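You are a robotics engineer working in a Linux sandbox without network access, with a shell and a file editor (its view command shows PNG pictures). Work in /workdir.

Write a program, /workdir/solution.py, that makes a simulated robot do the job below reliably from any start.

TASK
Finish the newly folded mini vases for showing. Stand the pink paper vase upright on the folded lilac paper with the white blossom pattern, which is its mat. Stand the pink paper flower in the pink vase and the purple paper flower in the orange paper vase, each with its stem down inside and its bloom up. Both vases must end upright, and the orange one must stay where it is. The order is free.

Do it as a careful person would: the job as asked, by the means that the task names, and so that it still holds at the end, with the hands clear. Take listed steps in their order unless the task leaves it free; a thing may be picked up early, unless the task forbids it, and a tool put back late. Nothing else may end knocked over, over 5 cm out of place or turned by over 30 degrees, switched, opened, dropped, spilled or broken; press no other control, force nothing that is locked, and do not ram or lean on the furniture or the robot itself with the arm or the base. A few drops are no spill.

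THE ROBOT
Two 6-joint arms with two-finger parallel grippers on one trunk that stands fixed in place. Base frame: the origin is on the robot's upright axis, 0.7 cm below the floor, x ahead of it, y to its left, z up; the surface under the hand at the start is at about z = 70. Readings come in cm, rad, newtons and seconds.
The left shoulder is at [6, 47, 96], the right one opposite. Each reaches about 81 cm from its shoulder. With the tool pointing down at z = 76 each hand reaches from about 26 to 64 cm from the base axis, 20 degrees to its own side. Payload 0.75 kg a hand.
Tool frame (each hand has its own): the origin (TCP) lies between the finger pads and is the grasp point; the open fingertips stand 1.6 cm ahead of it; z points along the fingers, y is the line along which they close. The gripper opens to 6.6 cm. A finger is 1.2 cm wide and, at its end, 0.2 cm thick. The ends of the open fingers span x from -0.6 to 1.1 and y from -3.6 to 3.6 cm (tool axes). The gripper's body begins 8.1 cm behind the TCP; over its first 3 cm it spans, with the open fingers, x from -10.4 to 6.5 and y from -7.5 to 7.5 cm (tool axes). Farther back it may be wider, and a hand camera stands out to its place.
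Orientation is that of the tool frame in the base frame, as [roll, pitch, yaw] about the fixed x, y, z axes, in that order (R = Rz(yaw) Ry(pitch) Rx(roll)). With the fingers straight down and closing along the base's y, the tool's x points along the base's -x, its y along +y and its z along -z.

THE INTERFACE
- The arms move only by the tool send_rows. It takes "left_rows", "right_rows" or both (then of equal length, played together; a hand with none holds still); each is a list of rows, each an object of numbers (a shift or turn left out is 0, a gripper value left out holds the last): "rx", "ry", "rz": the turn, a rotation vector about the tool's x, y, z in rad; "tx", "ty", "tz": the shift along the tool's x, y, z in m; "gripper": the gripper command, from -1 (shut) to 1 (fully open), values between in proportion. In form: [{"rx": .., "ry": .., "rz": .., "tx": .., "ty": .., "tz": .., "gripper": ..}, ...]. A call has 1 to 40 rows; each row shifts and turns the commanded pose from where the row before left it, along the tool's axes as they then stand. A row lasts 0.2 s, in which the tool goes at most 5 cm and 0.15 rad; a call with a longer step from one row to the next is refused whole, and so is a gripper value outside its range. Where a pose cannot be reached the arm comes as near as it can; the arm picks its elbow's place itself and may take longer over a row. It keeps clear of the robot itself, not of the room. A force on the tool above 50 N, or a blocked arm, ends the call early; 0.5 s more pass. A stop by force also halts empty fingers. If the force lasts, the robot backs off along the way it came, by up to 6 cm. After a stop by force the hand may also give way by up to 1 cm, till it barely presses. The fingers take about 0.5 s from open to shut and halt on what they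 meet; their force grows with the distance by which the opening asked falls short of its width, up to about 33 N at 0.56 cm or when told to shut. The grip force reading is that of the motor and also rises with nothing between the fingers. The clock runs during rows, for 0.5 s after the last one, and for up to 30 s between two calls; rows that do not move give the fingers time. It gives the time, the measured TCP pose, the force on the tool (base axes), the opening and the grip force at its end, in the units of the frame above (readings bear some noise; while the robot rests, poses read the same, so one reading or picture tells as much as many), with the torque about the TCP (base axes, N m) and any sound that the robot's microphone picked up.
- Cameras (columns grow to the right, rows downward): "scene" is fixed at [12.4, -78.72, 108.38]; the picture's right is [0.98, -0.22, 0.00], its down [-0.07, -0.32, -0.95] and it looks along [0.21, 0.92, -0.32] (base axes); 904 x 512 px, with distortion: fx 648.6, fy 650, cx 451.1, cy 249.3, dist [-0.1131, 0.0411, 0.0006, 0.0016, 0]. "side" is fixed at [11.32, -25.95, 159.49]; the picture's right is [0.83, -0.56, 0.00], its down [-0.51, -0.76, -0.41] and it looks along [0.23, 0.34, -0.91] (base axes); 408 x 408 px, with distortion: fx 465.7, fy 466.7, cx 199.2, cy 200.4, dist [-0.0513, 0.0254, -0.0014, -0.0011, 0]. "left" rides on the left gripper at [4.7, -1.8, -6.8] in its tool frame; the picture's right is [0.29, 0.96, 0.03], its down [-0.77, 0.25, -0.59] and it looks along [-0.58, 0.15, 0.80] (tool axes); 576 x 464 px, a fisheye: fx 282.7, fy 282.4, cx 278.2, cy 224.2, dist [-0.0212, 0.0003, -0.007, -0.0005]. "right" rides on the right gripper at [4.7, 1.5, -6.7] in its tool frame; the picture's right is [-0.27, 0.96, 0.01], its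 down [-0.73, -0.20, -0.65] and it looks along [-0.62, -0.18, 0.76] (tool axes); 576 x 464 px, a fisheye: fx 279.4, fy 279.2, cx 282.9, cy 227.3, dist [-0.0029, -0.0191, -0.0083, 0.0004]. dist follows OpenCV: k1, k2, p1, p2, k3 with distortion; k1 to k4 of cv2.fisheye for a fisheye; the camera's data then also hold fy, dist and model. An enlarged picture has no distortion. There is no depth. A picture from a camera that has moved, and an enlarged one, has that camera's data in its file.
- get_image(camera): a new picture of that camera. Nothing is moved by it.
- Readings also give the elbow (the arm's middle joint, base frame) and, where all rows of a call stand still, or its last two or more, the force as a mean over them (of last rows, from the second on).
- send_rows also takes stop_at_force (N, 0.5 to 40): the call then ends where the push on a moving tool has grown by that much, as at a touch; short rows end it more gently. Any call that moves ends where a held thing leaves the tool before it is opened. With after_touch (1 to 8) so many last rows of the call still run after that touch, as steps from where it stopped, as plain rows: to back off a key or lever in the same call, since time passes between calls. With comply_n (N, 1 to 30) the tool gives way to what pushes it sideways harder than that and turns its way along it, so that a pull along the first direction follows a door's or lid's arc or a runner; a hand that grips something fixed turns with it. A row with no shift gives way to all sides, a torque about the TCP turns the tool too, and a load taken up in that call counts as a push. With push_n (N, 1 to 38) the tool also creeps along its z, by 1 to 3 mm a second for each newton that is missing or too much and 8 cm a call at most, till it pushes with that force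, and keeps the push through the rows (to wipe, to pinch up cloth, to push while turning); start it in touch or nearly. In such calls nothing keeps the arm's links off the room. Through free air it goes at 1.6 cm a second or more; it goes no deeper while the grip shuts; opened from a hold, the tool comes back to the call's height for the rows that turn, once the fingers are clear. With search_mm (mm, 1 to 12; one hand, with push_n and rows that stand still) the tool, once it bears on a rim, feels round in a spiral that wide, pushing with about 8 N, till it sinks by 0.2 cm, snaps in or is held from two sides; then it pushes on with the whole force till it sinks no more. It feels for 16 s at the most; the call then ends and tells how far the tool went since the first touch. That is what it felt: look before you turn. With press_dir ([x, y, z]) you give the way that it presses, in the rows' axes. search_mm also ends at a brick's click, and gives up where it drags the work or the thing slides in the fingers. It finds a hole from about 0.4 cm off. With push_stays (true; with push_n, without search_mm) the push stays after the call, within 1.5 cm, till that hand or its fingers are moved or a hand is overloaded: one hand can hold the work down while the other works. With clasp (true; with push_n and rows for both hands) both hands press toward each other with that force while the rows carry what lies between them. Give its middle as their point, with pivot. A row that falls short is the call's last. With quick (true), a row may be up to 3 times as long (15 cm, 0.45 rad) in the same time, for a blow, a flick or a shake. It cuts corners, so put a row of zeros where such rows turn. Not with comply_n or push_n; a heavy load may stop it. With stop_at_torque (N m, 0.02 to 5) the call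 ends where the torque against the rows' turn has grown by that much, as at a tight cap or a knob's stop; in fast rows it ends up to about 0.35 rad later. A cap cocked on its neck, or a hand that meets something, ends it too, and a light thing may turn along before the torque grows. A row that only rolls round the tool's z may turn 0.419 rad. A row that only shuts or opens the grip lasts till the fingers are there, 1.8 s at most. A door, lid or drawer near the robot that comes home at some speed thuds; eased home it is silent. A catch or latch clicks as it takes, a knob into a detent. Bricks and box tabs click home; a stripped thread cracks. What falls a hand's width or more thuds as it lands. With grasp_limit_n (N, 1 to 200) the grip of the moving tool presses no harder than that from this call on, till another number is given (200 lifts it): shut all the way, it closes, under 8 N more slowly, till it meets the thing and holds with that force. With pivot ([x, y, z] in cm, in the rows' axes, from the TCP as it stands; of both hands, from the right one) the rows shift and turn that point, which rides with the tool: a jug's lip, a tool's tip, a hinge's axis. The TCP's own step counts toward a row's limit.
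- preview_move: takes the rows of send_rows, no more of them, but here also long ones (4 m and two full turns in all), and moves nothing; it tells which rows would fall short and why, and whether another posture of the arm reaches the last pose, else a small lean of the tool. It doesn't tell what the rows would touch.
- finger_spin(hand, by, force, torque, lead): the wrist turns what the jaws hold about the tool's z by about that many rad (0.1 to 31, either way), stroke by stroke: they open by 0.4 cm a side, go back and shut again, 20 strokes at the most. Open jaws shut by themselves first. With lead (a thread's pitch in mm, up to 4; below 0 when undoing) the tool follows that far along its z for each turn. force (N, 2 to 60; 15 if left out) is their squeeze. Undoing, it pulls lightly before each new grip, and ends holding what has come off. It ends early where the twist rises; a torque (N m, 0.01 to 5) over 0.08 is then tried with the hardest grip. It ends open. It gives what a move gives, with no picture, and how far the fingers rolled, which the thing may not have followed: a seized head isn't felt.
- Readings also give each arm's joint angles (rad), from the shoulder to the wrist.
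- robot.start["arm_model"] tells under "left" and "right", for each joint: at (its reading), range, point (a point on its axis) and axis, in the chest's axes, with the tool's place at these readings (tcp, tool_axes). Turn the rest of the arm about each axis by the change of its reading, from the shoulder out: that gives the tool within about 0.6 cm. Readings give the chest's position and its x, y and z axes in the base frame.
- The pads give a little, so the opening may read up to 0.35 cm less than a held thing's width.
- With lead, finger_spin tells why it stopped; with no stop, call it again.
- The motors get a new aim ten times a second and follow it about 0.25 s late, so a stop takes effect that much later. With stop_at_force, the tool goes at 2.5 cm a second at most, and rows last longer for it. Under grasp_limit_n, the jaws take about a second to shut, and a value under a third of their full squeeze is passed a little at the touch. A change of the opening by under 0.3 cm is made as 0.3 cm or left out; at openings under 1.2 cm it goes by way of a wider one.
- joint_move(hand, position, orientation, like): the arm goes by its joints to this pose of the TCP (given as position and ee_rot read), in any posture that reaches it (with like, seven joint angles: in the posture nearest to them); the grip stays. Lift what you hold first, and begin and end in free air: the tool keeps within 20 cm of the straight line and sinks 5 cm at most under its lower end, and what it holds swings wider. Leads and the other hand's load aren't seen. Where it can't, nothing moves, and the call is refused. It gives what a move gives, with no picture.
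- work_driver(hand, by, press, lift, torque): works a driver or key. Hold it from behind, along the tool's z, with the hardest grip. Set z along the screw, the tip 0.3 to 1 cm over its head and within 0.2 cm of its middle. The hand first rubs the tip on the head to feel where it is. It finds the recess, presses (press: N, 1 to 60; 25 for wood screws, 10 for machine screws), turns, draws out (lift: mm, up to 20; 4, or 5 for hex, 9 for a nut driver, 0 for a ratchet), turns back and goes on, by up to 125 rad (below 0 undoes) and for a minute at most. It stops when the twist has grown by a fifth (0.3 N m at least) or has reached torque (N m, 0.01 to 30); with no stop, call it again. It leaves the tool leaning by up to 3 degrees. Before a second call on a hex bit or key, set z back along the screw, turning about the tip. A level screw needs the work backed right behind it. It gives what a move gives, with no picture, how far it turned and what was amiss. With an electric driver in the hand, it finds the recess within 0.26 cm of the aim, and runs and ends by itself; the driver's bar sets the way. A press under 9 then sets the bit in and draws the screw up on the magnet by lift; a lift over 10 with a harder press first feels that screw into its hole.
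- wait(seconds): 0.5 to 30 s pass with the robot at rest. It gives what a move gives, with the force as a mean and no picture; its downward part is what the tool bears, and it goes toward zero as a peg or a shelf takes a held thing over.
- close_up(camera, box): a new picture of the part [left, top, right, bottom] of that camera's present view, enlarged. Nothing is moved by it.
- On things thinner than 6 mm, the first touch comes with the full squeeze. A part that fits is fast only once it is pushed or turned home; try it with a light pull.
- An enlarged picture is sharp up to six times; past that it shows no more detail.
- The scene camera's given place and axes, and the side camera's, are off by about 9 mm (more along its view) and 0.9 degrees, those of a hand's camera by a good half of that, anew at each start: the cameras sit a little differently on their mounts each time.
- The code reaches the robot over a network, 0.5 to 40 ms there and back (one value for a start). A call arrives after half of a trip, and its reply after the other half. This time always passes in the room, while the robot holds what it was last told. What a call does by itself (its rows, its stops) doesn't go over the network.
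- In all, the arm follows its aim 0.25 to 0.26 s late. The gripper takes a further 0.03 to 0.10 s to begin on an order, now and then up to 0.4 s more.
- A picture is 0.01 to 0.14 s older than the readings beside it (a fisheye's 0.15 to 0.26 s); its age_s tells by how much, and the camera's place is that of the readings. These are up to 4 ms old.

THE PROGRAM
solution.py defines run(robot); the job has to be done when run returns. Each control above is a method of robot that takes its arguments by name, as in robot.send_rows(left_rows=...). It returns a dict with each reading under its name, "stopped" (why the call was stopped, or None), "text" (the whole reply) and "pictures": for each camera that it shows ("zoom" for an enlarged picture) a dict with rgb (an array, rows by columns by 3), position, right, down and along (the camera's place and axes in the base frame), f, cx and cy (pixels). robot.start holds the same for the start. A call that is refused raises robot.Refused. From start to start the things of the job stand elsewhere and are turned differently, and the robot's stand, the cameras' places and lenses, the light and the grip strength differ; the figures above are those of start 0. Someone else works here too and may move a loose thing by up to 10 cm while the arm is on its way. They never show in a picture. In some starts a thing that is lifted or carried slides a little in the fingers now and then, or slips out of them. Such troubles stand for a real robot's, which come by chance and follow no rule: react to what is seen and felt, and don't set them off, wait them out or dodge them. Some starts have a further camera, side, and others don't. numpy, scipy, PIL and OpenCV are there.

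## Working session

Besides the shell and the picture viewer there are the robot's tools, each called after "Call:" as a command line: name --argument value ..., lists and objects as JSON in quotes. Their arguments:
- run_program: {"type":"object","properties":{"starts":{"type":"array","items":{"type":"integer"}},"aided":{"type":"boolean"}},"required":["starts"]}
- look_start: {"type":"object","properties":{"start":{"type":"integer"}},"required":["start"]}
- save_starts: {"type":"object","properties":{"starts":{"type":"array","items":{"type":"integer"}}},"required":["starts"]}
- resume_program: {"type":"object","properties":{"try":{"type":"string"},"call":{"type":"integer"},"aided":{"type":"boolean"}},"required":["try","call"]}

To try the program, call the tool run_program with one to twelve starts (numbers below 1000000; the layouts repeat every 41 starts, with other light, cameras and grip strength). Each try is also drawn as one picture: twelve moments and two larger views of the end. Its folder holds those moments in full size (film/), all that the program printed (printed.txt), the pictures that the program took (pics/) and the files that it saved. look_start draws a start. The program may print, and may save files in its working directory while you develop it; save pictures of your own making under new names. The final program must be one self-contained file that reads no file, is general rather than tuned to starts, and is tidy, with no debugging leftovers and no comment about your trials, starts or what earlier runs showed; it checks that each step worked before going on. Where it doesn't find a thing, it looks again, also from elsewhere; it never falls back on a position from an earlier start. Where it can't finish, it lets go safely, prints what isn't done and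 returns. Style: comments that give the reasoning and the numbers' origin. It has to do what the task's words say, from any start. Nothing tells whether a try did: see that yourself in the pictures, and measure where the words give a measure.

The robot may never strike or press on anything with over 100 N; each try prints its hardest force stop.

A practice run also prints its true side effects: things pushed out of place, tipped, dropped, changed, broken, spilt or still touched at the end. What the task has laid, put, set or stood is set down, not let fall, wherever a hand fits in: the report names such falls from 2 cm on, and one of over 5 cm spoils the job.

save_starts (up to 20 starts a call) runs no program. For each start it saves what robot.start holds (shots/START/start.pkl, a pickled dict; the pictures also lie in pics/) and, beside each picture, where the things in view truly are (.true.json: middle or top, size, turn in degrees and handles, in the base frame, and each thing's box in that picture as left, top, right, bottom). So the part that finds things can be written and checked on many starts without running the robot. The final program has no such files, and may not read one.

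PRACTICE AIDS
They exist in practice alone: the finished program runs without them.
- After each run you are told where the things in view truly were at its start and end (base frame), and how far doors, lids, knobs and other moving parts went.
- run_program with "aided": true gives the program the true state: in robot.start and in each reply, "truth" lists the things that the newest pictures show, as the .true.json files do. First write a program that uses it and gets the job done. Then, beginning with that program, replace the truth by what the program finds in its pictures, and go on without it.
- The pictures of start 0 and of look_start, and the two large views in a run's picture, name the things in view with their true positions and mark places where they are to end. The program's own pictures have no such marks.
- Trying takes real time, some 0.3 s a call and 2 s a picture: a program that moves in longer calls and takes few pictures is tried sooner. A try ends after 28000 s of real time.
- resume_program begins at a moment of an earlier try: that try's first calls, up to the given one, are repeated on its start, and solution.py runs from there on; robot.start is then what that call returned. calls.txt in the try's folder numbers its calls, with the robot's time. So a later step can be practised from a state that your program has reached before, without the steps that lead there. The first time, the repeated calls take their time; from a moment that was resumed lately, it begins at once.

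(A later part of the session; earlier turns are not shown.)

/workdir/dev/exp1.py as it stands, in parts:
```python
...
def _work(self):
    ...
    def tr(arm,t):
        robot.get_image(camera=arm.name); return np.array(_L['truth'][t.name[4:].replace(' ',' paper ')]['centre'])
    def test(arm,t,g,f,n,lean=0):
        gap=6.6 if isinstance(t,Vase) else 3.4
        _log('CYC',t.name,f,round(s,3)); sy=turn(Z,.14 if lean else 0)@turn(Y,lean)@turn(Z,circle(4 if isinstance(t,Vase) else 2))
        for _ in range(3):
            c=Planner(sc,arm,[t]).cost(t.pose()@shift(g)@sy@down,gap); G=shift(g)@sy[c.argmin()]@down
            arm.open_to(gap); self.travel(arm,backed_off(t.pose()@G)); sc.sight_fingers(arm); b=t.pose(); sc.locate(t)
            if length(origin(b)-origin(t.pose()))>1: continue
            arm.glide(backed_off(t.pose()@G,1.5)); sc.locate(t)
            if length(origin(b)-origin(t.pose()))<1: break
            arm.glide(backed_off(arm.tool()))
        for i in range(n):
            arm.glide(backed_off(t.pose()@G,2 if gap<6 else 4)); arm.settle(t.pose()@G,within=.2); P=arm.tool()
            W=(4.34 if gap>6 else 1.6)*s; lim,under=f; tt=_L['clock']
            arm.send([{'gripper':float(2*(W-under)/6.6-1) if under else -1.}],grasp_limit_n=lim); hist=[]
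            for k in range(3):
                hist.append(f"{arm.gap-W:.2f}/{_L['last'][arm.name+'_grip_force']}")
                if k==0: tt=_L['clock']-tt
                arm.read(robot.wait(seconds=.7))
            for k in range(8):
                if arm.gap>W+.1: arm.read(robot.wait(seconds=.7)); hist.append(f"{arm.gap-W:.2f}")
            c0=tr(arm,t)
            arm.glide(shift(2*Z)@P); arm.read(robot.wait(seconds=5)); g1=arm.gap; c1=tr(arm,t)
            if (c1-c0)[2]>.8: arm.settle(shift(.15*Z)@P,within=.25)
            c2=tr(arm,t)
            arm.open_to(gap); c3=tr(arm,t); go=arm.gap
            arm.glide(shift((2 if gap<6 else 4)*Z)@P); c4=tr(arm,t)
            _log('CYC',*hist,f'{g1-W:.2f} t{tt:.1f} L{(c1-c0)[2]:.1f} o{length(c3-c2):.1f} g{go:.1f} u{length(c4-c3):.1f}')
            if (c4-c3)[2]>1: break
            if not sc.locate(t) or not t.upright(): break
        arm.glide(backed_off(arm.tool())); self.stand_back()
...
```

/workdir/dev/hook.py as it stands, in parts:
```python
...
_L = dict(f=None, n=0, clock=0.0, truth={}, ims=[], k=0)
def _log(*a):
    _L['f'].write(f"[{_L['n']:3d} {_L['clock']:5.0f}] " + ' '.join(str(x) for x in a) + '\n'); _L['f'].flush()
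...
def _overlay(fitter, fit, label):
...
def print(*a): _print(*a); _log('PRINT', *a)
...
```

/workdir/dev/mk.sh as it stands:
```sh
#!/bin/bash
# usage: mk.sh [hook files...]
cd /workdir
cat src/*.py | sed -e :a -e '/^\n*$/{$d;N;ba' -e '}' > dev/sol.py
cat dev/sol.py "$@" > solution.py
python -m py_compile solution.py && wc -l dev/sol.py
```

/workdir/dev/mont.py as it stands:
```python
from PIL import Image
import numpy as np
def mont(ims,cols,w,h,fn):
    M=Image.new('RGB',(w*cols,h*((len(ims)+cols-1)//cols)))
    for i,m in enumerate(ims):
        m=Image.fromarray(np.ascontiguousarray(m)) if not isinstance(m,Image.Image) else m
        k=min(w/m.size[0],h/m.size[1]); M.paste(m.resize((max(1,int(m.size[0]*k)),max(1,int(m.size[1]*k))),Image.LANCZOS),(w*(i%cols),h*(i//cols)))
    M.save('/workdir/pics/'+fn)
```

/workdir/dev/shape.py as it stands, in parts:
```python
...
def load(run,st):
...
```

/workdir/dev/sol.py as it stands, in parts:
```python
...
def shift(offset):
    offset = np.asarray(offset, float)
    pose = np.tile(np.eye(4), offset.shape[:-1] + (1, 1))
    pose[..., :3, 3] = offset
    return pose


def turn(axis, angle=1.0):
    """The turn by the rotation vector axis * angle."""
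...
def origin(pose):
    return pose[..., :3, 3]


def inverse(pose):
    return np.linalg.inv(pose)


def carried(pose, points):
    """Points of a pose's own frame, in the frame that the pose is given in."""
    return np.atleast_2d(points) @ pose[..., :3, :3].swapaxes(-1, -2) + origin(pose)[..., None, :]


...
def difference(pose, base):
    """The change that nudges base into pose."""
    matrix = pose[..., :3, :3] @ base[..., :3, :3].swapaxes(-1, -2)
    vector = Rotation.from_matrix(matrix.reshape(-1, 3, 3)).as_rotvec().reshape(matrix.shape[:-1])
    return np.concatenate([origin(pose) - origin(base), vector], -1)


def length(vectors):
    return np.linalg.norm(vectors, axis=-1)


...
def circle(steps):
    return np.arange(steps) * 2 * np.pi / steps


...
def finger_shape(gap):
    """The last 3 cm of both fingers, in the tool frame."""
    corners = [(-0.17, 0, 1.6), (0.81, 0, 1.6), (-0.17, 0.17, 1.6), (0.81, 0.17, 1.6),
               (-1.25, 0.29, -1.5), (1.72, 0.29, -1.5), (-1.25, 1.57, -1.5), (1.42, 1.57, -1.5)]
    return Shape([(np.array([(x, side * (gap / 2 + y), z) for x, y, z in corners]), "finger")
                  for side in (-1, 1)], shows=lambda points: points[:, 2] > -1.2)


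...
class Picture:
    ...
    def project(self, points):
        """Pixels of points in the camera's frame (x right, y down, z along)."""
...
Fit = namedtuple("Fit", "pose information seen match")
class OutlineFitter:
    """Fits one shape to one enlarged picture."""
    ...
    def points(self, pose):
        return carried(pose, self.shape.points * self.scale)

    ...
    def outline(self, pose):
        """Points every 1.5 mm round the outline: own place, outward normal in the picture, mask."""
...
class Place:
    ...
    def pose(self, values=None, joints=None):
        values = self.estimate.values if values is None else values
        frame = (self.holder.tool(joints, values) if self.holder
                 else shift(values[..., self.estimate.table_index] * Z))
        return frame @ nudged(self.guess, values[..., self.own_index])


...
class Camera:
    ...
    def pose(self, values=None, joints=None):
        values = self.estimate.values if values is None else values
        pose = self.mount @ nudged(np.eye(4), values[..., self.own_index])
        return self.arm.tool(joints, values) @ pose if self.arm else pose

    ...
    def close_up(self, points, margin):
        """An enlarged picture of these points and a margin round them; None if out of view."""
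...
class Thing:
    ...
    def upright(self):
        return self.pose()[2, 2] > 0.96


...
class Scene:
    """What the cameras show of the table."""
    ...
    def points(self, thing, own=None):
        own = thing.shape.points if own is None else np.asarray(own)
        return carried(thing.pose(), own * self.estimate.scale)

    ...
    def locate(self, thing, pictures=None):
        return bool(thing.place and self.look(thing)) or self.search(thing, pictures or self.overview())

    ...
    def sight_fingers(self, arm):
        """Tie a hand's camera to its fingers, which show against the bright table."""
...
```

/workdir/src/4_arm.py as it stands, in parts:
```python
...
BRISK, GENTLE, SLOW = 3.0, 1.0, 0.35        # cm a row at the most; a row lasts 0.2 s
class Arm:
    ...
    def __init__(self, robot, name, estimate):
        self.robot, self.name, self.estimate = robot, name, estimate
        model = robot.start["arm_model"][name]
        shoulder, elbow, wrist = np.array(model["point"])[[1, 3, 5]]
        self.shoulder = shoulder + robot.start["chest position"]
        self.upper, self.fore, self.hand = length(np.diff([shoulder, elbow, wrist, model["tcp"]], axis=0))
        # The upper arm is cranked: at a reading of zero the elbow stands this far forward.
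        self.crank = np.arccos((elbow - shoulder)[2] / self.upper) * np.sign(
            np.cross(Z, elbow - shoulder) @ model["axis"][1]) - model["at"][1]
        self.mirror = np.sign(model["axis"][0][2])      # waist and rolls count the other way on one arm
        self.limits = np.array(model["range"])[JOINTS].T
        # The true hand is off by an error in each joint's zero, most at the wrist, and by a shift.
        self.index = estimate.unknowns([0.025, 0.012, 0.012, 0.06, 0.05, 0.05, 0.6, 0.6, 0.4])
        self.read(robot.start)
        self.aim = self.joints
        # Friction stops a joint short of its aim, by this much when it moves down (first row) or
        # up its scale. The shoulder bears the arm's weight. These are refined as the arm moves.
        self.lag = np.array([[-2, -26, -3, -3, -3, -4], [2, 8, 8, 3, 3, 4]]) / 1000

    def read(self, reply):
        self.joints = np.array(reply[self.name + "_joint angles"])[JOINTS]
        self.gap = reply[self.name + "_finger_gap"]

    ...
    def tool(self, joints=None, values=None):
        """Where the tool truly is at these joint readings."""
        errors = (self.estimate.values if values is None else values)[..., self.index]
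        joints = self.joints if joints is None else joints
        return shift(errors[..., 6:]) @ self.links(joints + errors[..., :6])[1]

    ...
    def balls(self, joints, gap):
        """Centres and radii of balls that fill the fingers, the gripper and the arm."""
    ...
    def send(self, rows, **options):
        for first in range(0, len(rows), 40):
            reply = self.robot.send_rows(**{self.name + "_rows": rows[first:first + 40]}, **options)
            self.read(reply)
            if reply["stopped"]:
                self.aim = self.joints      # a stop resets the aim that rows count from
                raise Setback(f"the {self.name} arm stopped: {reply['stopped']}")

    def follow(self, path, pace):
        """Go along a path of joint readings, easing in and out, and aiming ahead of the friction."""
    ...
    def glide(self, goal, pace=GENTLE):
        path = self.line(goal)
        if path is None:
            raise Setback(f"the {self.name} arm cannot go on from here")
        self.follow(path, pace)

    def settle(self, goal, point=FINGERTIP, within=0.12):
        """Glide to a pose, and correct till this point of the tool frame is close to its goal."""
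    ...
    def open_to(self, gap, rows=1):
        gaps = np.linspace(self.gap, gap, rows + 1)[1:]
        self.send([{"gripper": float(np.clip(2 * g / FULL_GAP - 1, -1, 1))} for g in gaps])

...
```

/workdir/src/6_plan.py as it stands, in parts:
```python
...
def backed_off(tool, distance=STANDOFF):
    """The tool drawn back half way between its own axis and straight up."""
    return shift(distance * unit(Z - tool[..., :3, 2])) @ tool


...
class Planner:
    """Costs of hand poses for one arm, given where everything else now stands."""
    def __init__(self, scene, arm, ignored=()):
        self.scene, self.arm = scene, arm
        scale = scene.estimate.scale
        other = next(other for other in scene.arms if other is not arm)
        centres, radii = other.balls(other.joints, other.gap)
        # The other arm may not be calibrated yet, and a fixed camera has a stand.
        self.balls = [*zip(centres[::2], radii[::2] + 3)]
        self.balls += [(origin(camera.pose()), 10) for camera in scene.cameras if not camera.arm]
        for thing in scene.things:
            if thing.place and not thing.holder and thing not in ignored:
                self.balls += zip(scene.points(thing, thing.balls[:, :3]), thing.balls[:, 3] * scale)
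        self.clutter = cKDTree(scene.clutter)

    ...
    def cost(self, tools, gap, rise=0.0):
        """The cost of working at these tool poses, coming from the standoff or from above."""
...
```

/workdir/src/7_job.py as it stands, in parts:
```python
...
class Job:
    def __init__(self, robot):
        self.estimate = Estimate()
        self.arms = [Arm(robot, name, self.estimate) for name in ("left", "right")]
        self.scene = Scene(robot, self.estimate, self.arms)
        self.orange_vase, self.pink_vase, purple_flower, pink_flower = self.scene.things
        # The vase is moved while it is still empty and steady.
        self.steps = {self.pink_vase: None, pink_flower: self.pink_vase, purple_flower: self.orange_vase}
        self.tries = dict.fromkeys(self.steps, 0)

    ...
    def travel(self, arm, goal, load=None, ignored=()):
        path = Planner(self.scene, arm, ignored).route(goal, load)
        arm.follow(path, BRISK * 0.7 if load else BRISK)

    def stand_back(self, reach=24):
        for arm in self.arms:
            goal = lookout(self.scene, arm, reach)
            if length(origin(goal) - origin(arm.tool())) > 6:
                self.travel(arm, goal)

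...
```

```bash
cd /workdir; for s in 1 16 28; do echo $s; grep -E "CYC|PRINT|STOP|TEXT|Error" runs/014_start$s/log.txt | cut -c12-150 | sed 's/CYC//' ; done
```

```text
1
  the pink flower (200, 0.1) 0.983
 STOPPED stopped in row 1 (right hand): the held thing left the tool; the commanded pose is now the measured one | clock: 50.5
  setback the right arm stopped: stopped in row 1 (right hand): the held thing left the tool; the commanded pose is now the measured one
  the purple flower (1, 0.25) 0.983
  -0.09/12.1 -0.09/2.4 -0.09/2.5 -0.09 t1.8 L1.8 o0.3 g3.4 u0.0
  1.60/2.8 1.60/2.7 1.60/2.5 1.60 1.60 1.60 1.60 1.60 1.60 1.60 1.60 -0.42 t5.5 L0.0 o0.0 g3.4 u0.0
  1.45/2.4 1.45/2.0 1.45/1.7 1.45 1.45 1.45 1.45 1.45 1.45 1.45 1.45 -0.20 t5.5 L0.0 o0.0 g3.4 u0.0
  1.49/2.2 1.49/3.1 1.49/2.4 1.49 1.49 1.49 1.49 1.49 1.49 1.49 1.49 -0.20 t5.5 L0.0 o0.0 g3.4 u0.0
  1.81/1.0 1.81/0.2 1.81/0.4 1.81 1.81 1.81 1.81 1.81 1.81 1.81 1.81 -0.42 t5.6 L0.0 o0.0 g3.4 u0.0
  1.56/1.8 1.56/1.5 1.56/1.9 1.56 1.56 1.56 1.56 1.56 1.56 1.56 1.56 -0.42 t5.6 L0.0 o0.0 g3.4 u0.0
  the pink vase (1, 0) 0.983
  -0.16/1.1 -0.16/1.6 -0.16/1.1 -0.16 t2.3 L2.0 o0.3 g6.6 u0.0
  -0.16/0.8 -0.16/0.4 -0.16/1.4 -0.16 t2.3 L2.2 o0.3 g6.6 u0.0
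  -0.05/0.0 -0.66/5.6 -1.16/9.6 -1.09 t2.2 L2.4 o0.3 g6.6 u0.0
  -0.77/0.5 -1.09/4.3 -1.09/4.1 -1.09 t2.7 L1.9 o0.3 g6.6 u0.0
  -0.91/1.3 -0.91/1.8 -0.91/1.5 -0.91 t2.9 L1.9 o0.1 g6.6 u0.0
  -0.88/0.9 -0.88/1.8 -0.88/1.7 -0.88 t2.9 L2.3 o0.4 g6.6 u0.0
16
  the pink flower (1, 0.15) 1.042
  -0.08/1.3 -0.04/3.0 -0.04/2.7 -0.04 t1.9 L1.9 o0.0 g3.4 u0.0
  -0.05/2.4 -0.05/2.8 -0.05/2.4 -0.05 t1.7 L2.0 o0.1 g3.4 u0.0
  -0.05/2.9 -0.05/2.3 -0.05/2.4 -0.05 t1.7 L2.0 o0.1 g3.4 u0.0
  -0.06/2.5 -0.06/2.8 -0.06/2.4 -0.06 t1.7 L2.1 o0.1 g3.4 u0.0
  -0.06/2.5 -0.06/2.5 -0.06/3.5 -0.06 t1.7 L2.1 o0.2 g3.4 u0.0
  -0.05/2.6 -0.06/2.6 -0.06/2.7 -0.06 t1.8 L2.1 o0.1 g3.4 u0.0
  the purple flower (1, 0) 1.042
  1.09/2.0 1.08/2.0 1.08/1.9 1.07 1.06 1.06 1.06 1.06 1.06 1.06 1.06 -1.67 t5.5 L0.0 o0.0 g3.4 u0.0
  0.28/0.7 0.28/0.9 0.28/1.1 0.28 0.28 0.28 0.28 0.28 0.28 0.28 0.28 -0.04 t5.5 L1.4 o0.0 g3.4 u0.0
  -0.04/1.8 -0.04/2.3 -0.04/2.1 -0.03 t2.9 L2.0 o0.0 g3.2 u0.0
  1.16/2.9 1.16/2.7 1.16/3.1 1.16 1.16 1.16 1.16 1.16 1.16 1.16 1.16 -1.67 t5.5 L0.0 o0.0 g3.4 u0.0
  1.36/0.7 1.36/1.2 1.36/0.6 1.36 1.36 1.36 1.36 1.36 1.36 1.36 1.36 -1.67 t5.5 L0.0 o0.0 g3.4 u0.0
  -0.05/2.9 -0.05/2.0 -0.05/2.8 -0.04 t2.5 L2.0 o0.1 g3.4 u0.0
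  the pink vase (1, 0.6) 1.042
  -0.28/0.7 -0.29/0.9 -0.29/0.5 -0.29 t2.3 L1.6 o0.5 g6.6 u0.0
  -0.22/4.3 -0.30/2.0 -0.30/2.2 -0.30 t2.2 L1.9 o1.2 g6.6 u3.7
28
  the pink flower (1, 0.25) 0.999
  -0.04/2.7 -0.04/2.0 -0.04/1.9 -0.04 t1.9 L1.7 o0.3 g3.4 u0.0
  -0.04/3.4 -0.04/2.5 -0.04/3.0 -0.04 t1.9 L1.9 o0.0 g3.4 u0.0
  -0.04/3.6 -0.04/3.2 -0.04/3.0 -0.04 t2.0 L2.1 o0.4 g3.4 u0.0
  -0.04/0.8 -0.04/1.3 -0.04/1.1 -0.04 t1.9 L2.1 o0.2 g3.4 u0.0
  -0.04/2.2 -0.04/1.8 -0.04/2.5 -0.04 t2.5 L2.1 o0.3 g3.4 u0.0
  -0.07/2.6 -0.07/2.9 -0.07/2.3 -0.07 t2.0 L2.0 o0.3 g3.4 u0.0
  the purple flower (200, 0.15) 0.999
  -0.07/3.9 -0.07/4.4 -0.07/4.9 -0.07 t0.9 L2.0 o0.1 g3.4 u0.0
  -0.07/3.5 -0.07/3.4 -0.07/2.7 -0.07 t0.9 L2.1 o0.2 g3.4 u0.0
  -0.07/2.8 -0.07/3.6 -0.07/3.0 -0.07 t0.9 L2.0 o0.2 g3.4 u0.0
  -0.07/3.6 -0.07/3.8 -0.07/3.6 -0.07 t0.9 L2.1 o0.3 g3.4 u0.0
  -0.07/3.4 -0.07/3.0 -0.07/3.1 -0.07 t0.9 L2.2 o0.3 g3.4 u0.0
  -0.07/3.4 -0.07/2.8 -0.07/3.3 -0.07 t0.9 L2.1 o0.2 g3.4 u0.0
  the pink vase (200, 0.4) 0.999
  -0.39/2.0 -0.39/1.9 -0.39/2.4 -0.39 t0.9 L1.5 o0.2 g6.6 u0.0
 STOPPED stopped in row 1 (right hand): the held thing left the tool; the commanded pose is now the measured one | clock: 372.0
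  setback the right arm stopped: stopped in row 1 (right hand): the held thing left the tool; the commanded pose is now the measured one
```

```bash
cd /workdir && grep -A26 "CYC the purple" runs/014_start1/log.txt | cut -c1-175 | grep -v "^$"; grep -B6 STOPPED runs/014_start1/log.txt | cut -c1-175; python - <<'E'
import pickle,numpy as np
np.set_printoptions(linewidth=200,suppress=True,precision=0)
mv=pickle.load(open('/workdir/runs/014_start1/mv.pkl','rb'))
k=0
for name,n,q0,a0,g,a1,q1 in mv:
    if name=='left' and 40<n<110: print(n,'want',(g-q0)*1e3,'lead',(a1-g)*1e3,'miss',(q1-g)*1e3)
E
```

```text
[ 63    61] CYC the purple flower (1, 0.25) 0.983
[ 65    68]   travel left [33.2, 12.2, 81.3] off [0.41, 0.41, -0.06] q [1.01, 0.71, 1.39, -0.14, 1.35, 2.55]
[ 66    68]   fingers #66:1.00/1.00 [np.float64(0.2)]
[ 70    68]   note purple flower True [#67:0.82/0.86 #68:0.88/0.89 #69:0.81/0.86 #70:0.75/0.90] err scene:0.2 right:0.8 left:1.0 side:1.0 of 4 at [32.7, 14.3, 72.9] tilt 0 TRU
[ 75    71]   note purple flower True [#72:0.80/0.88 #73:0.71/0.84 #74:0.74/0.85 #75:0.50/0.85] err scene:0.3 right:0.8 left:1.3 side:1.4 of 4 at [32.7, 14.3, 72.8] tilt 0 TRU
[ 79    78]   settle 3 calls; off [-0.03, 0.12, -0.02] F [12.8, -15.2, -7.4]
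[ 88    93]   settle 1 calls; off [0.0, -0.12, 0.17] F [-6.4, 10.2, 5.8]
[ 93    95] CYC -0.09/12.1 -0.09/2.4 -0.09/2.5 -0.09 t1.8 L1.8 o0.3 g3.4 u0.0
[ 97    95]   note purple flower True [#94:0.76/0.78 #95:0.67/0.79 #96:0.77/0.86 #97:0.44/0.82] err scene:5.3 right:4.0 left:2.0 side:1.1 of 4 at [32.6, 14.4, 72.8] tilt 0 TRU
[ 99   100]   settle 1 calls; off [0.04, 0.12, 0.07] F [-3.6, 4.3, 7.7]
[120   128] CYC 1.60/2.8 1.60/2.7 1.60/2.5 1.60 1.60 1.60 1.60 1.60 1.60 1.60 1.60 -0.42 t5.5 L0.0 o0.0 g3.4 u0.0
[124   128]   note purple flower True [#121:0.80/0.84 #122:0.75/0.88 #123:0.72/0.82 #124:0.46/0.82] err scene:4.9 right:4.0 left:1.3 side:0.7 of 4 at [32.7, 14.4, 72.8] tilt 0
[126   132]   settle 1 calls; off [0.04, -0.08, 0.09] F [2.7, -4.9, 6.6]
[147   160] CYC 1.45/2.4 1.45/2.0 1.45/1.7 1.45 1.45 1.45 1.45 1.45 1.45 1.45 1.45 -0.20 t5.5 L0.0 o0.0 g3.4 u0.0
[151   160]   note purple flower True [#148:0.81/0.84 #149:0.73/0.86 #150:0.77/0.83 #151:0.46/0.78] err scene:5.0 right:3.8 left:1.1 side:0.4 of 4 at [32.7, 14.4, 72.8] tilt 1
[153   164]   settle 1 calls; off [0.13, -0.06, 0.08] F [0.5, -2.3, 6.0]
[174   193] CYC 1.49/2.2 1.49/3.1 1.49/2.4 1.49 1.49 1.49 1.49 1.49 1.49 1.49 1.49 -0.20 t5.5 L0.0 o0.0 g3.4 u0.0
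[178   193]   note purple flower True [#175:0.81/0.84 #176:0.73/0.86 #177:0.76/0.83 #178:0.48/0.82] err scene:4.9 right:3.6 left:1.3 side:0.4 of 4 at [32.7, 14.4, 72.7] tilt 1
[182   199]   settle 3 calls; off [0.06, -0.17, 0.05] F [7.5, -15.9, 11.6]
[203   228] CYC 1.81/1.0 1.81/0.2 1.81/0.4 1.81 1.81 1.81 1.81 1.81 1.81 1.81 1.81 -0.42 t5.6 L0.0 o0.0 g3.4 u0.0
[207   228]   note purple flower True [#204:0.81/0.84 #205:0.81/0.89 #206:0.75/0.82 #207:0.49/0.81] err scene:4.8 right:3.4 left:1.3 side:0.7 of 4 at [32.8, 14.5, 72.7] tilt 1
[209   232]   settle 1 calls; off [0.09, 0.12, 0.1] F [-2.8, 3.8, 10.9]
[230   260] CYC 1.56/1.8 1.56/1.5 1.56/1.9 1.56 1.56 1.56 1.56 1.56 1.56 1.56 1.56 -0.42 t5.6 L0.0 o0.0 g3.4 u0.0
[234   260]   note purple flower True [#231:0.81/0.83 #232:0.64/0.77 #233:0.75/0.82 #234:0.44/0.82] err scene:4.7 right:3.1 left:1.0 side:0.9 of 4 at [32.8, 14.5, 72.7] tilt 0
[236   269]   travel left [22.1, 29.2, 104.0] off [-0.33, 0.06, 0.54] q [0.76, -0.53, 2.13, 0.16, 1.36, -0.44]
[236   269] CYC the pink vase (1, 0) 0.983
[238   274]   travel right [32.9, -16.2, 83.4] off [-0.37, -0.13, -0.35] q [0.83, 0.38, 1.86, 0.08, 0.89, -0.39]
[ 44    31]   note pink flower True [#41:0.84/0.87 #41:0.29/0.29 #42:0.35/0.47 #42:0.35/0.51 #43:0.32/0.91 #43:0.27/0.71 #44:- #44:-] err scene:0.9 of 1 at [29.8, -28.1, 72.9]
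[ 47    41]   travel right [29.5, -25.8, 81.0] off [0.04, 0.13, 0.29] q [0.89, 0.38, 2.02, -0.22, 1.05, -0.53]
[ 48    41]   fingers #48:1.00/1.00 [np.float64(0.3)]
[ 52    41]   note pink flower True [#49:0.82/0.83 #50:0.90/0.90 #51:- #52:0.28/0.80] err scene:0.6 right:0.9 of 2 at [29.8, -28.1, 72.9] tilt 0 TRUE off [0.1, -0.4, 0.4] tilt
[ 57    43]   note pink flower True [#54:0.68/0.78 #55:0.85/0.88 #56:- #57:0.26/0.86] err scene:1.1 right:0.8 of 2 at [29.9, -28.2, 72.9] tilt 0 TRUE off [0.2, -0.5, 0.4] tilt
[ 60    49]   settle 2 calls; off [0.06, 0.05, 0.07] F [4.0, 2.4, 4.8]
[ 61    50] STOPPED stopped in row 1 (right hand): the held thing left the tool; the commanded pose is now the measured one | clock: 50.5
62 want [-1204.   -58.    45.   339.  -116. -1864.] lead [-2.  8. -3.  3.  3. -4.] miss [ 10. -15.   8. -13.   2.  16.]
65 want [ 220. 1209. -726. -298.  -14. 2924.] lead [-9. 15. -9.  6.  2.  1.] miss [-12.   0.   3.  -2.  -0.   3.]
71 want [ -35.   55.  121.  -16. -186.   -4.] lead [-2. 15.  2.  0. -4. -7.] miss [-5.  1. -0. -7.  0.  2.]
76 want [  6. -10.  -1.   9.   7.  -7.] lead [ -5. -19. -11.   7.   2.  -8.] miss [-13.   6.  -5.  -5.   5.   3.]
77 want [  8.  30.  16.  -2. -51.   7.] lead [ 2. 14.  3.  2. -4.  0.] miss [-10.   4.  -5.  -3.   5.   9.]
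78 want [10. -4.  5.  3. -5. -9.] lead [  9. -23.   6.   8.  -5.  -8.] miss [-7.  2. -5. -7.  2.  2.]
79 want [ 7. -2.  5.  7. -2. -2.] lead [ 14. -24.   9.  10.  -6.  -9.] miss [-0. -3.  7. -2. -5.  2.]
85 want [ -4. -45.   5.   2.  38.  -9.] lead [  2. -22.   4.  11.   1. -10.] miss [-3.  4.  2.  2. -5.  2.]
88 want [  3.  38.  -6.  -6. -32.   8.] lead [14. 11. -7.  3. -5. -3.] miss [ 2. -1. -6. -0.  7. -1.]
92 want [ -4. -41.  10.   5.  29. -16.] lead [  4. -25.   3.  10.   2. -11.] miss [-1.  3.  2. -0.  6. -3.]
98 want [  3.  22. -44.  15.  32.  32.] lead [13. 11. -4. 10.  0. -2.] miss [ 2. -1.  9. -1. -6. -0.]
99 want [ -7.  36.   3.  -6. -41.   9.] lead [ 5. 12.  2.  3. -7. -2.] miss [-2.  2. -5.  1. 11. -4.]
```

```bash
cd /workdir && python - <<'E'
p='/workdir/src/4_arm.py'; s=open(p).read()
s=s.replace('''            self.read(reply)
            if reply["stopped"]:
                self.aim = self.joints      # a stop resets the aim that rows count from
''','''            self.read(reply)
            self.other.read(reply)
            if reply["stopped"]:
                # A stop resets the aims that rows count from to where the hands are.
                self.aim, self.other.aim = self.joints, self.other.joints
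''')
s=s.replace("        self.aim = self.joints\n        # Friction","        self.aim = self.joints\n        self.other = None\n        # Friction")
open(p,'w').write(s)
p='/workdir/src/7_job.py'; s=open(p).read()
s=s.replace('''        self.scene = Scene(''','''        self.arms[0].other, self.arms[1].other = self.arms[::-1]
        self.scene = Scene(''')
open(p,'w').write(s)
p='/workdir/src/6_plan.py'; s=open(p).read()
s=s.replace('''        other = next(other for other in scene.arms if other is not arm)
        centres, radii = other.balls(other.joints, other.gap)''','''        centres, radii = arm.other.balls(arm.other.joints, arm.other.gap)''')
open(p,'w').write(s)
s=open('/workdir/dev/exp1.py').read()
s=s[:s.index("    def test(")]+'''    def touch(arm,t,side,gap):
        spot=origin(t.pose())+np.array([0,7*np.sign(arm.shoulder[1]),0])
        yaw=np.arctan2(*(spot-arm.shoulder)[1::-1])
        P=lambda h:shift((*spot[:2],self.estimate.table+h))@turn(Z,yaw+1.0)@turn(Y,.4*side)@down
        arm.open_to(gap); self.travel(arm,P(7)); sc.sight_fingers(arm); sc.locate(t); arm.glide(P(2)); sc.locate(t)
        for cam in sc.cameras:
            if cam.arm is arm: continue
            shape=finger_shape(arm.gap); pic=cam.close_up(carried(arm.tool(),shape.points),1.5); g=inverse(cam.pose())@arm.tool()
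            if pic:
                F=OutlineFitter(pic,shape,None,1.0); _overlay(F,Fit(g,0,0,0),'pred')
                _L.setdefault('fd',[]).append((pic.data,g,arm.gap,arm.name,cam.name))
        out=[]
        for h in np.arange(.9,-.35,-.15):
            lag=arm.lag.copy(); arm.glide(P(h+.19),SLOW); arm.lag=lag
            low=carried(arm.tool(),finger_shape(arm.gap).points)[:,2].min()-self.estimate.table
            out.append(f"{low:.2f}/{_L['last'][arm.name+'_ft_force'][2]:.0f}")
        _log('CYC touch',arm.name,side,gap,*out); arm.glide(P(7))
    def test(arm,t,label,yaw,lean,tip):
        _log('CYC',label,round(s,3)); gap=6.6
        sy=turn(Z,circle(4)+yaw)@shift(np.array(tip)*s)@turn(Y,lean)@down
        for _ in range(3):
            c=Planner(sc,arm,[t]).cost(t.pose()@sy,gap); G=sy[c.argmin()]
            arm.open_to(gap); self.travel(arm,backed_off(t.pose()@G,9)); b=t.pose(); sc.locate(t)
            if length(difference(b,t.pose()))<1: break
        W=None
        for i in range(9):
            arm.glide(backed_off(t.pose()@G,4)); arm.settle(t.pose()@G,within=.25); P=arm.tool()
            if W is None:
                for fl in np.arange(6.0,2.4,-.4):
                    arm.send([{'gripper':float(2*fl/6.6-1)}],grasp_limit_n=1)
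                    if arm.gap>fl+.08: break
                W=arm.gap
            else: arm.send([{'gripper':float(2*(W-.35)/6.6-1)}],grasp_limit_n=200)
            f0=_L['last'][arm.name+'_grip_force']; c0=tr(arm,t)
            arm.glide(shift(2*Z)@P); g1=arm.gap; c1=tr(arm,t); tilt=_L['truth'][t.name[4:].replace(' ',' paper ')]['tilt']
            if i==1:
                for cam in sc.cameras[:3]:
                    if cam.arm is not arm.other: p=cam.close_up(sc.points(t)+2*Z,1.0); cv2.imwrite(f"e{_L['n']}.jpg",p.data['rgb'][...,::-1])
            if (c1-c0)[2]>.8: arm.settle(shift(.15*Z)@P,within=.25)
            c2=tr(arm,t); arm.open_to(gap); c3=tr(arm,t)
            arm.glide(backed_off(P,3)); c4=tr(arm,t)
            _log('CYC',f'g/s {g1/s:.2f} F{f0} L{(c1-c0)[2]:.1f} t{tilt} o{length(c3-c2):.1f} u{length(c4-c3):.1f}')
            if (c4-c3)[2]>1:
                arm.glide(shift(-.25*Z)@P); arm.glide(backed_off(P,3)); d=(tr(arm,t)-c3)[2]; _log('CYC after press',d.round(1))
                if d>1: arm.glide(P); return
            if not sc.locate(t) or not t.upright(): break
        arm.glide(backed_off(arm.tool()))
    for arm,t in ((R,pf),(L,uf)):
        for side,gap in ((1,6.6),(-1,3.4)):
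            try: touch(arm,t,side,gap)
            except Setback as e: _log('CYC setback',e)
        self.stand_back()
    _pickle.dump(_L['fd'],open('fd.pkl','wb'))
    q=np.pi/4
    plan={1:[(R,pv,'diag',q,0,(0,0,2.7)),(L,ov,'top',0,0,(0,0,4.6))],
          16:[(R,pv,'deep',0,0,(0,0,.45)),(L,ov,'past',0,.7,(-1.3,0,1.6))],
          28:[(R,pv,'diagpast',q,.7,(-1.2,0,1.8)),(L,ov,'short',0,.7,(1.1,0,2.7))]}[st]
    for p in plan:
        try: test(*p)
        except Setback as e: _log('CYC setback',e)
        self.stand_back()
Job.work=_work
'''
open('/workdir/dev/exp2.py','w').write(s)
E
dev/mk.sh dev/hook.py dev/exp2.py
```

```text
1333 dev/sol.py
```

Call:
run_program --starts '[1,16,28]' --aided true

```text
start 1: the program ran to its end; ended at 175 s after 167 calls; force stops 0; side effects: pink vase is still touched; pink vase lies mostly off the cloth; picture: runs/015_start1/film.png
truly, at the start (base frame, cm): pink paper vase middle [32.7, -16.8, 74.6], turned -111.0 degrees; lilac blossom paper middle [55.5, -4.1, 72.1], its own corners [[59.3, 3.0, 72.0], [58.6, -11.5, 72.0], [58.6, -11.5, 72.0], [59.3, 3.0, 72.0]], 51% lying open; purple paper flower middle [32.8, 14.3, 72.5], turned -105.0 degrees; orange paper vase top [51.7, 11.2, 72.2], turned 7.0 degrees; pink paper flower middle [38.5, -29.8, 72.5], turned 81.0 degrees; pink paper vase top [32.7, -16.8, 72.2], turned -111.0 degrees; orange paper vase middle [51.7, 11.2, 74.6], turned 7.0 degrees; cotton swab middle [58.5, 8.0, 76.3], turned -22.0 degrees; cotton swab middle [58.0, 9.2, 75.9], turned -138.0 degrees; cotton swab middle [58.2, 8.3, 75.9], turned -47.0 degrees; cotton swab middle [58.2, 9.0, 75.9], turned -20.0 degrees; cotton swab middle [58.4, 8.4, 75.9], turned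 -91.0 degrees; cotton swab middle [58.8, 8.7, 75.9], turned -104.0 degrees; cotton swab middle [58.9, 8.0, 75.8], turned -130.0 degrees; cotton swab middle [59.0, 8.5, 75.8], turned -59.0 degrees; cotton swab middle [59.1, 8.7, 75.5], turned -90.0 degrees
truly, at the end (base frame, cm): pink paper vase middle [18.1, -20.4, 111.9], turned -155.0 degrees; lilac blossom paper middle [55.5, -4.1, 72.1], its own corners [[59.3, 3.0, 72.0], [58.6, -11.5, 72.0], [58.6, -11.5, 72.0], [59.3, 3.0, 72.0]], 51% lying open; purple paper flower middle [32.7, 14.3, 72.5], turned -103.0 degrees; orange paper vase top [51.7, 11.2, 72.2], turned 7.0 degrees; pink paper flower middle [31.9, -25.3, 72.5], turned 81.0 degrees; pink paper vase top [18.3, -20.2, 109.5], turned -155.0 degrees
truly, parts that move: ink pad lid turns from 0 (shut) to 120 (open) degrees: -0 at the start, -0 to -0 on the way, -0 at the end
CRASH

start 16: the program ran to its end; ended at 165 s after 158 calls; force stops 0; side effects: pink vase is still touched; pink vase lies mostly off the cloth; picture: runs/015_start16/film.png
truly, at the start (base frame, cm): pink paper vase middle [42.5, -3.2, 80.2], turned -63.0 degrees; lilac blossom paper middle [67.6, -15.0, 77.5], its own corners [[71.2, -7.2, 77.4], [71.4, -22.7, 77.4], [71.3, -22.7, 77.4], [71.2, -7.2, 77.4]], 51% lying open; purple paper flower middle [44.8, 7.9, 78.0], turned 53.0 degrees; orange paper vase top [53.0, 18.3, 77.6], turned 0.0 degrees; pink paper flower middle [43.8, -13.7, 78.0], turned -127.0 degrees; pink paper vase top [42.5, -3.2, 77.6], turned -63.0 degrees; orange paper vase middle [53.0, 18.3, 80.2], turned 0.0 degrees
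truly, at the end (base frame, cm): pink paper vase middle [42.6, -3.2, 80.2], turned -63.0 degrees; lilac blossom paper middle [67.6, -15.0, 77.5], its own corners [[71.2, -7.2, 77.4], [71.4, -22.7, 77.4], [71.3, -22.7, 77.4], [71.2, -7.2, 77.4]], 51% lying open; purple paper flower middle [44.9, 7.6, 77.8], turned 52.0 degrees; orange paper vase top [53.0, 18.3, 77.6], turned 0.0 degrees; pink paper flower middle [38.8, -12.6, 78.0], turned -129.0 degrees; pink paper vase top [42.6, -3.2, 77.6], turned -63.0 degrees; orange paper vase middle [53.0, 18.3, 80.2], turned 0.0 degrees; cotton swab middle [70.7, 13.8, 81.3], turned -57.0 degrees; cotton swab middle [71.0, 13.4, 81.7], turned -32.0 degrees; cotton swab middle [71.3, 13.4, 81.2], turned -140.0 degrees; cotton swab middle [70.7, 14.7, 81.3], turned -149.0 degrees; cotton swab middle [71.5, 13.3, 81.3], turned -88.0 degrees; red paper vase middle [71.4, 13.9, 79.6], turned -91.0 degrees; cotton swab middle [71.5, 13.8, 81.2], turned -69.0 degrees; cotton swab middle [71.4, 14.0, 81.3], turned -114.0 degrees; cotton swab middle [71.7, 13.7, 81.0], turned -75.0 degrees
CRASH

start 28: the program ran to its end; ended at 207 s after 181 calls; force stops 0; side effects: orange vase tipped; pink vase broken; orange vase was pushed out of place; orange vase is still touched; pink vase lies mostly off the cloth; picture: runs/015_start28/film.png
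truly, at the start (base frame, cm): pink paper vase middle [33.6, -1.0, 71.3], turned -167.0 degrees; lilac blossom paper middle [51.7, -5.5, 68.8], its own corners [[55.4, 1.3, 68.7], [54.7, -12.6, 68.7], [54.6, -12.6, 68.7], [55.4, 1.3, 68.7]], 51% lying open; purple paper flower middle [25.1, 9.5, 69.2], turned -22.0 degrees; orange paper vase top [42.9, 8.9, 68.8], turned -58.0 degrees; pink paper flower middle [26.6, -14.3, 69.2], turned 11.0 degrees; pink paper vase top [33.6, -1.0, 68.8], turned -167.0 degrees; bone folder middle [46.1, -26.6, 68.9], turned -20.0 degrees; orange paper vase middle [42.9, 8.9, 71.3], turned -58.0 degrees; cotton swab middle [55.3, 16.2, 72.8], turned -26.0 degrees; cotton swab middle [55.0, 16.6, 72.4], turned -51.0 degrees; cotton swab middle [54.9, 17.4, 72.4], turned -142.0 degrees; cotton swab middle [55.1, 17.2, 72.4], turned -24.0 degrees; cotton swab middle [55.3, 16.6, 72.4], turned -94.0 degrees; cotton swab middle [55.4, 16.4, 72.4], turned 22.0 degrees; cotton swab middle [55.4, 17.0, 72.5], turned -110.0 degrees; cotton swab middle [55.7, 16.9, 72.4], turned -108.0 degrees
truly, at the end (base frame, cm): pink paper vase middle [33.4, -1.1, 71.3], turned -167.0 degrees; lilac blossom paper middle [51.7, -5.5, 68.8], its own corners [[55.4, 1.3, 68.7], [54.7, -12.6, 68.7], [54.6, -12.6, 68.7], [55.4, 1.3, 68.7]], 51% lying open; purple paper flower middle [25.1, 9.5, 69.2], turned -22.0 degrees; orange paper vase top [4.3, 22.6, 100.4], turned 144.0 degrees; pink paper flower middle [26.6, -14.3, 69.2], turned 11.0 degrees; pink paper vase top [33.4, -1.1, 68.8], turned -167.0 degrees; orange paper vase middle [2.9, 23.8, 102.0], turned 144.0 degrees; wooden plaque middle [35.2, -46.9, 68.9], turned -51.0 degrees; bone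 folder middle [46.1, -26.6, 68.9], turned -20.0 degrees; eraser middle [53.6, -36.8, 69.2], turned -124.0 degrees
truly, parts that move: ink pad lid turns from 0 (shut) to 120 (open) degrees: -0 at the start, -0 to -0 on the way, -0 at the end
```

```bash
cd /workdir; for s in 1 16 28; do echo $s; grep -E "CYC|PRINT|STOP|TEXT|Error" runs/015_start$s/log.txt | cut -c12-150 | sed 's/CYC//' ; done; python - <<'E'
import sys,glob,pickle; sys.path.insert(0,'/workdir/dev')
from mont import *
from sol import *
fs=sorted(glob.glob('/workdir/runs/015_start*/e*.jpg'))
def sq(im):
    w,h=im.size; m=min(w,h); return im.crop(((w-m)//2,(h-m)//2,(w+m)//2,(h+m)//2))
ims=[sq(Image.open(f)) for f in fs]
for st in (1,16):
  for d,g,gap,a,c in pickle.load(open(f'/workdir/runs/015_start{st}/fd.pkl','rb')):
    if c=='side': continue
    P=Picture(d); F=OutlineFitter(P,finger_shape(gap),None,1.); im=d['rgb'].copy()
    for p in P.project(carried(g,F.outline(g)[0])): cv2.circle(im,(int(p[0]),int(p[1])),2,(0,255,255),-1)
    ims.append(sq(Image.fromarray(im)))
mont(ims[:24],6,260,260,'a.png')
E
```

```text
1
  touch right 1 6.6 1.02/6 0.89/6 0.71/5 0.38/5 0.17/8 0.23/-6 0.05/5 -0.04/8 -0.03/10
  touch right -1 3.4 0.97/8 0.77/6 0.53/6 0.39/3 0.30/7 0.13/5 -0.03/5 -0.07/13 -0.05/16
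  touch left 1 6.6 1.03/5 0.91/5 0.69/4 0.65/7 0.52/5 0.47/7 0.18/5 0.08/5 0.03/7
  touch left -1 3.4 0.81/6 0.76/7 0.63/7 0.58/7 0.32/5 0.15/8 0.13/17 0.14/19 0.08/28
  diag 0.984
  g/s 4.10 F1.3 L1.8 t0 o0.0 u0.0
 STOPPED stopped in row 1 (right hand): the held thing left the tool; the commanded pose is now the measured one | clock: 170.4
  setback the right arm stopped: stopped in row 1 (right hand): the held thing left the tool; the commanded pose is now the measured one
 STOPPED stopped in row 18 (right hand): the held thing left the tool; the commanded pose is now the measured one | clock: 174.9
16
  touch right 1 6.6 1.04/5 0.79/5 0.59/4 0.43/5 0.33/5 0.17/5 0.07/6 0.08/7 -0.02/8
  touch right -1 3.4 0.99/6 0.82/5 0.66/5 0.58/5 0.31/5 0.23/4 0.12/6 0.13/8 0.13/10
  touch left 1 6.6 1.19/6 1.15/8 0.98/8 0.95/9 0.88/9 0.70/9 0.67/11 0.72/10 0.72/11
  touch left -1 3.4 0.97/6 0.71/6 0.72/4 0.41/5 0.30/3 0.22/6 0.16/5 0.16/7 0.14/11
  deep 1.04
 STOPPED stopped in row 1 (right hand): the held thing left the tool; the commanded pose is now the measured one | clock: 165.1
  setback the right arm stopped: stopped in row 1 (right hand): the held thing left the tool; the commanded pose is now the measured one
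28
 TEXT ["right hand out of reach, approached as far as the arm can: row 8 (row 8: the arm would meet the robot's body; short by 0.4 cm and 0
 TEXT ["right hand out of reach, approached as far as the arm can: row 1 (row 1: the arm would meet the robot's body; short by 0.9 cm and 0
  setback the right arm did not get where it was sent
  setback the right arm did not get where it was sent
  touch left 1 6.6 1.00/8 0.74/5 0.68/6 0.51/7 0.35/6 0.15/6 -0.03/7 -0.11/7 -0.08/14
  setback no clear way for the left arm
  diagpast 0.999
 STOPPED stopped in row 1 (right hand): the held thing left the tool; the commanded pose is now the measured one | clock: 119.1
  setback the right arm stopped: stopped in row 1 (right hand): the held thing left the tool; the commanded pose is now the measured one
  short 0.999
  g/s 3.26 F2.9 L1.5 t0 o0.3 u0.0
  g/s 3.03 F5.9 L2.0 t1 o0.2 u0.0
  g/s 2.99 F5.3 L2.0 t0 o0.3 u0.0
  setback the left arm did not get where it was sent
```

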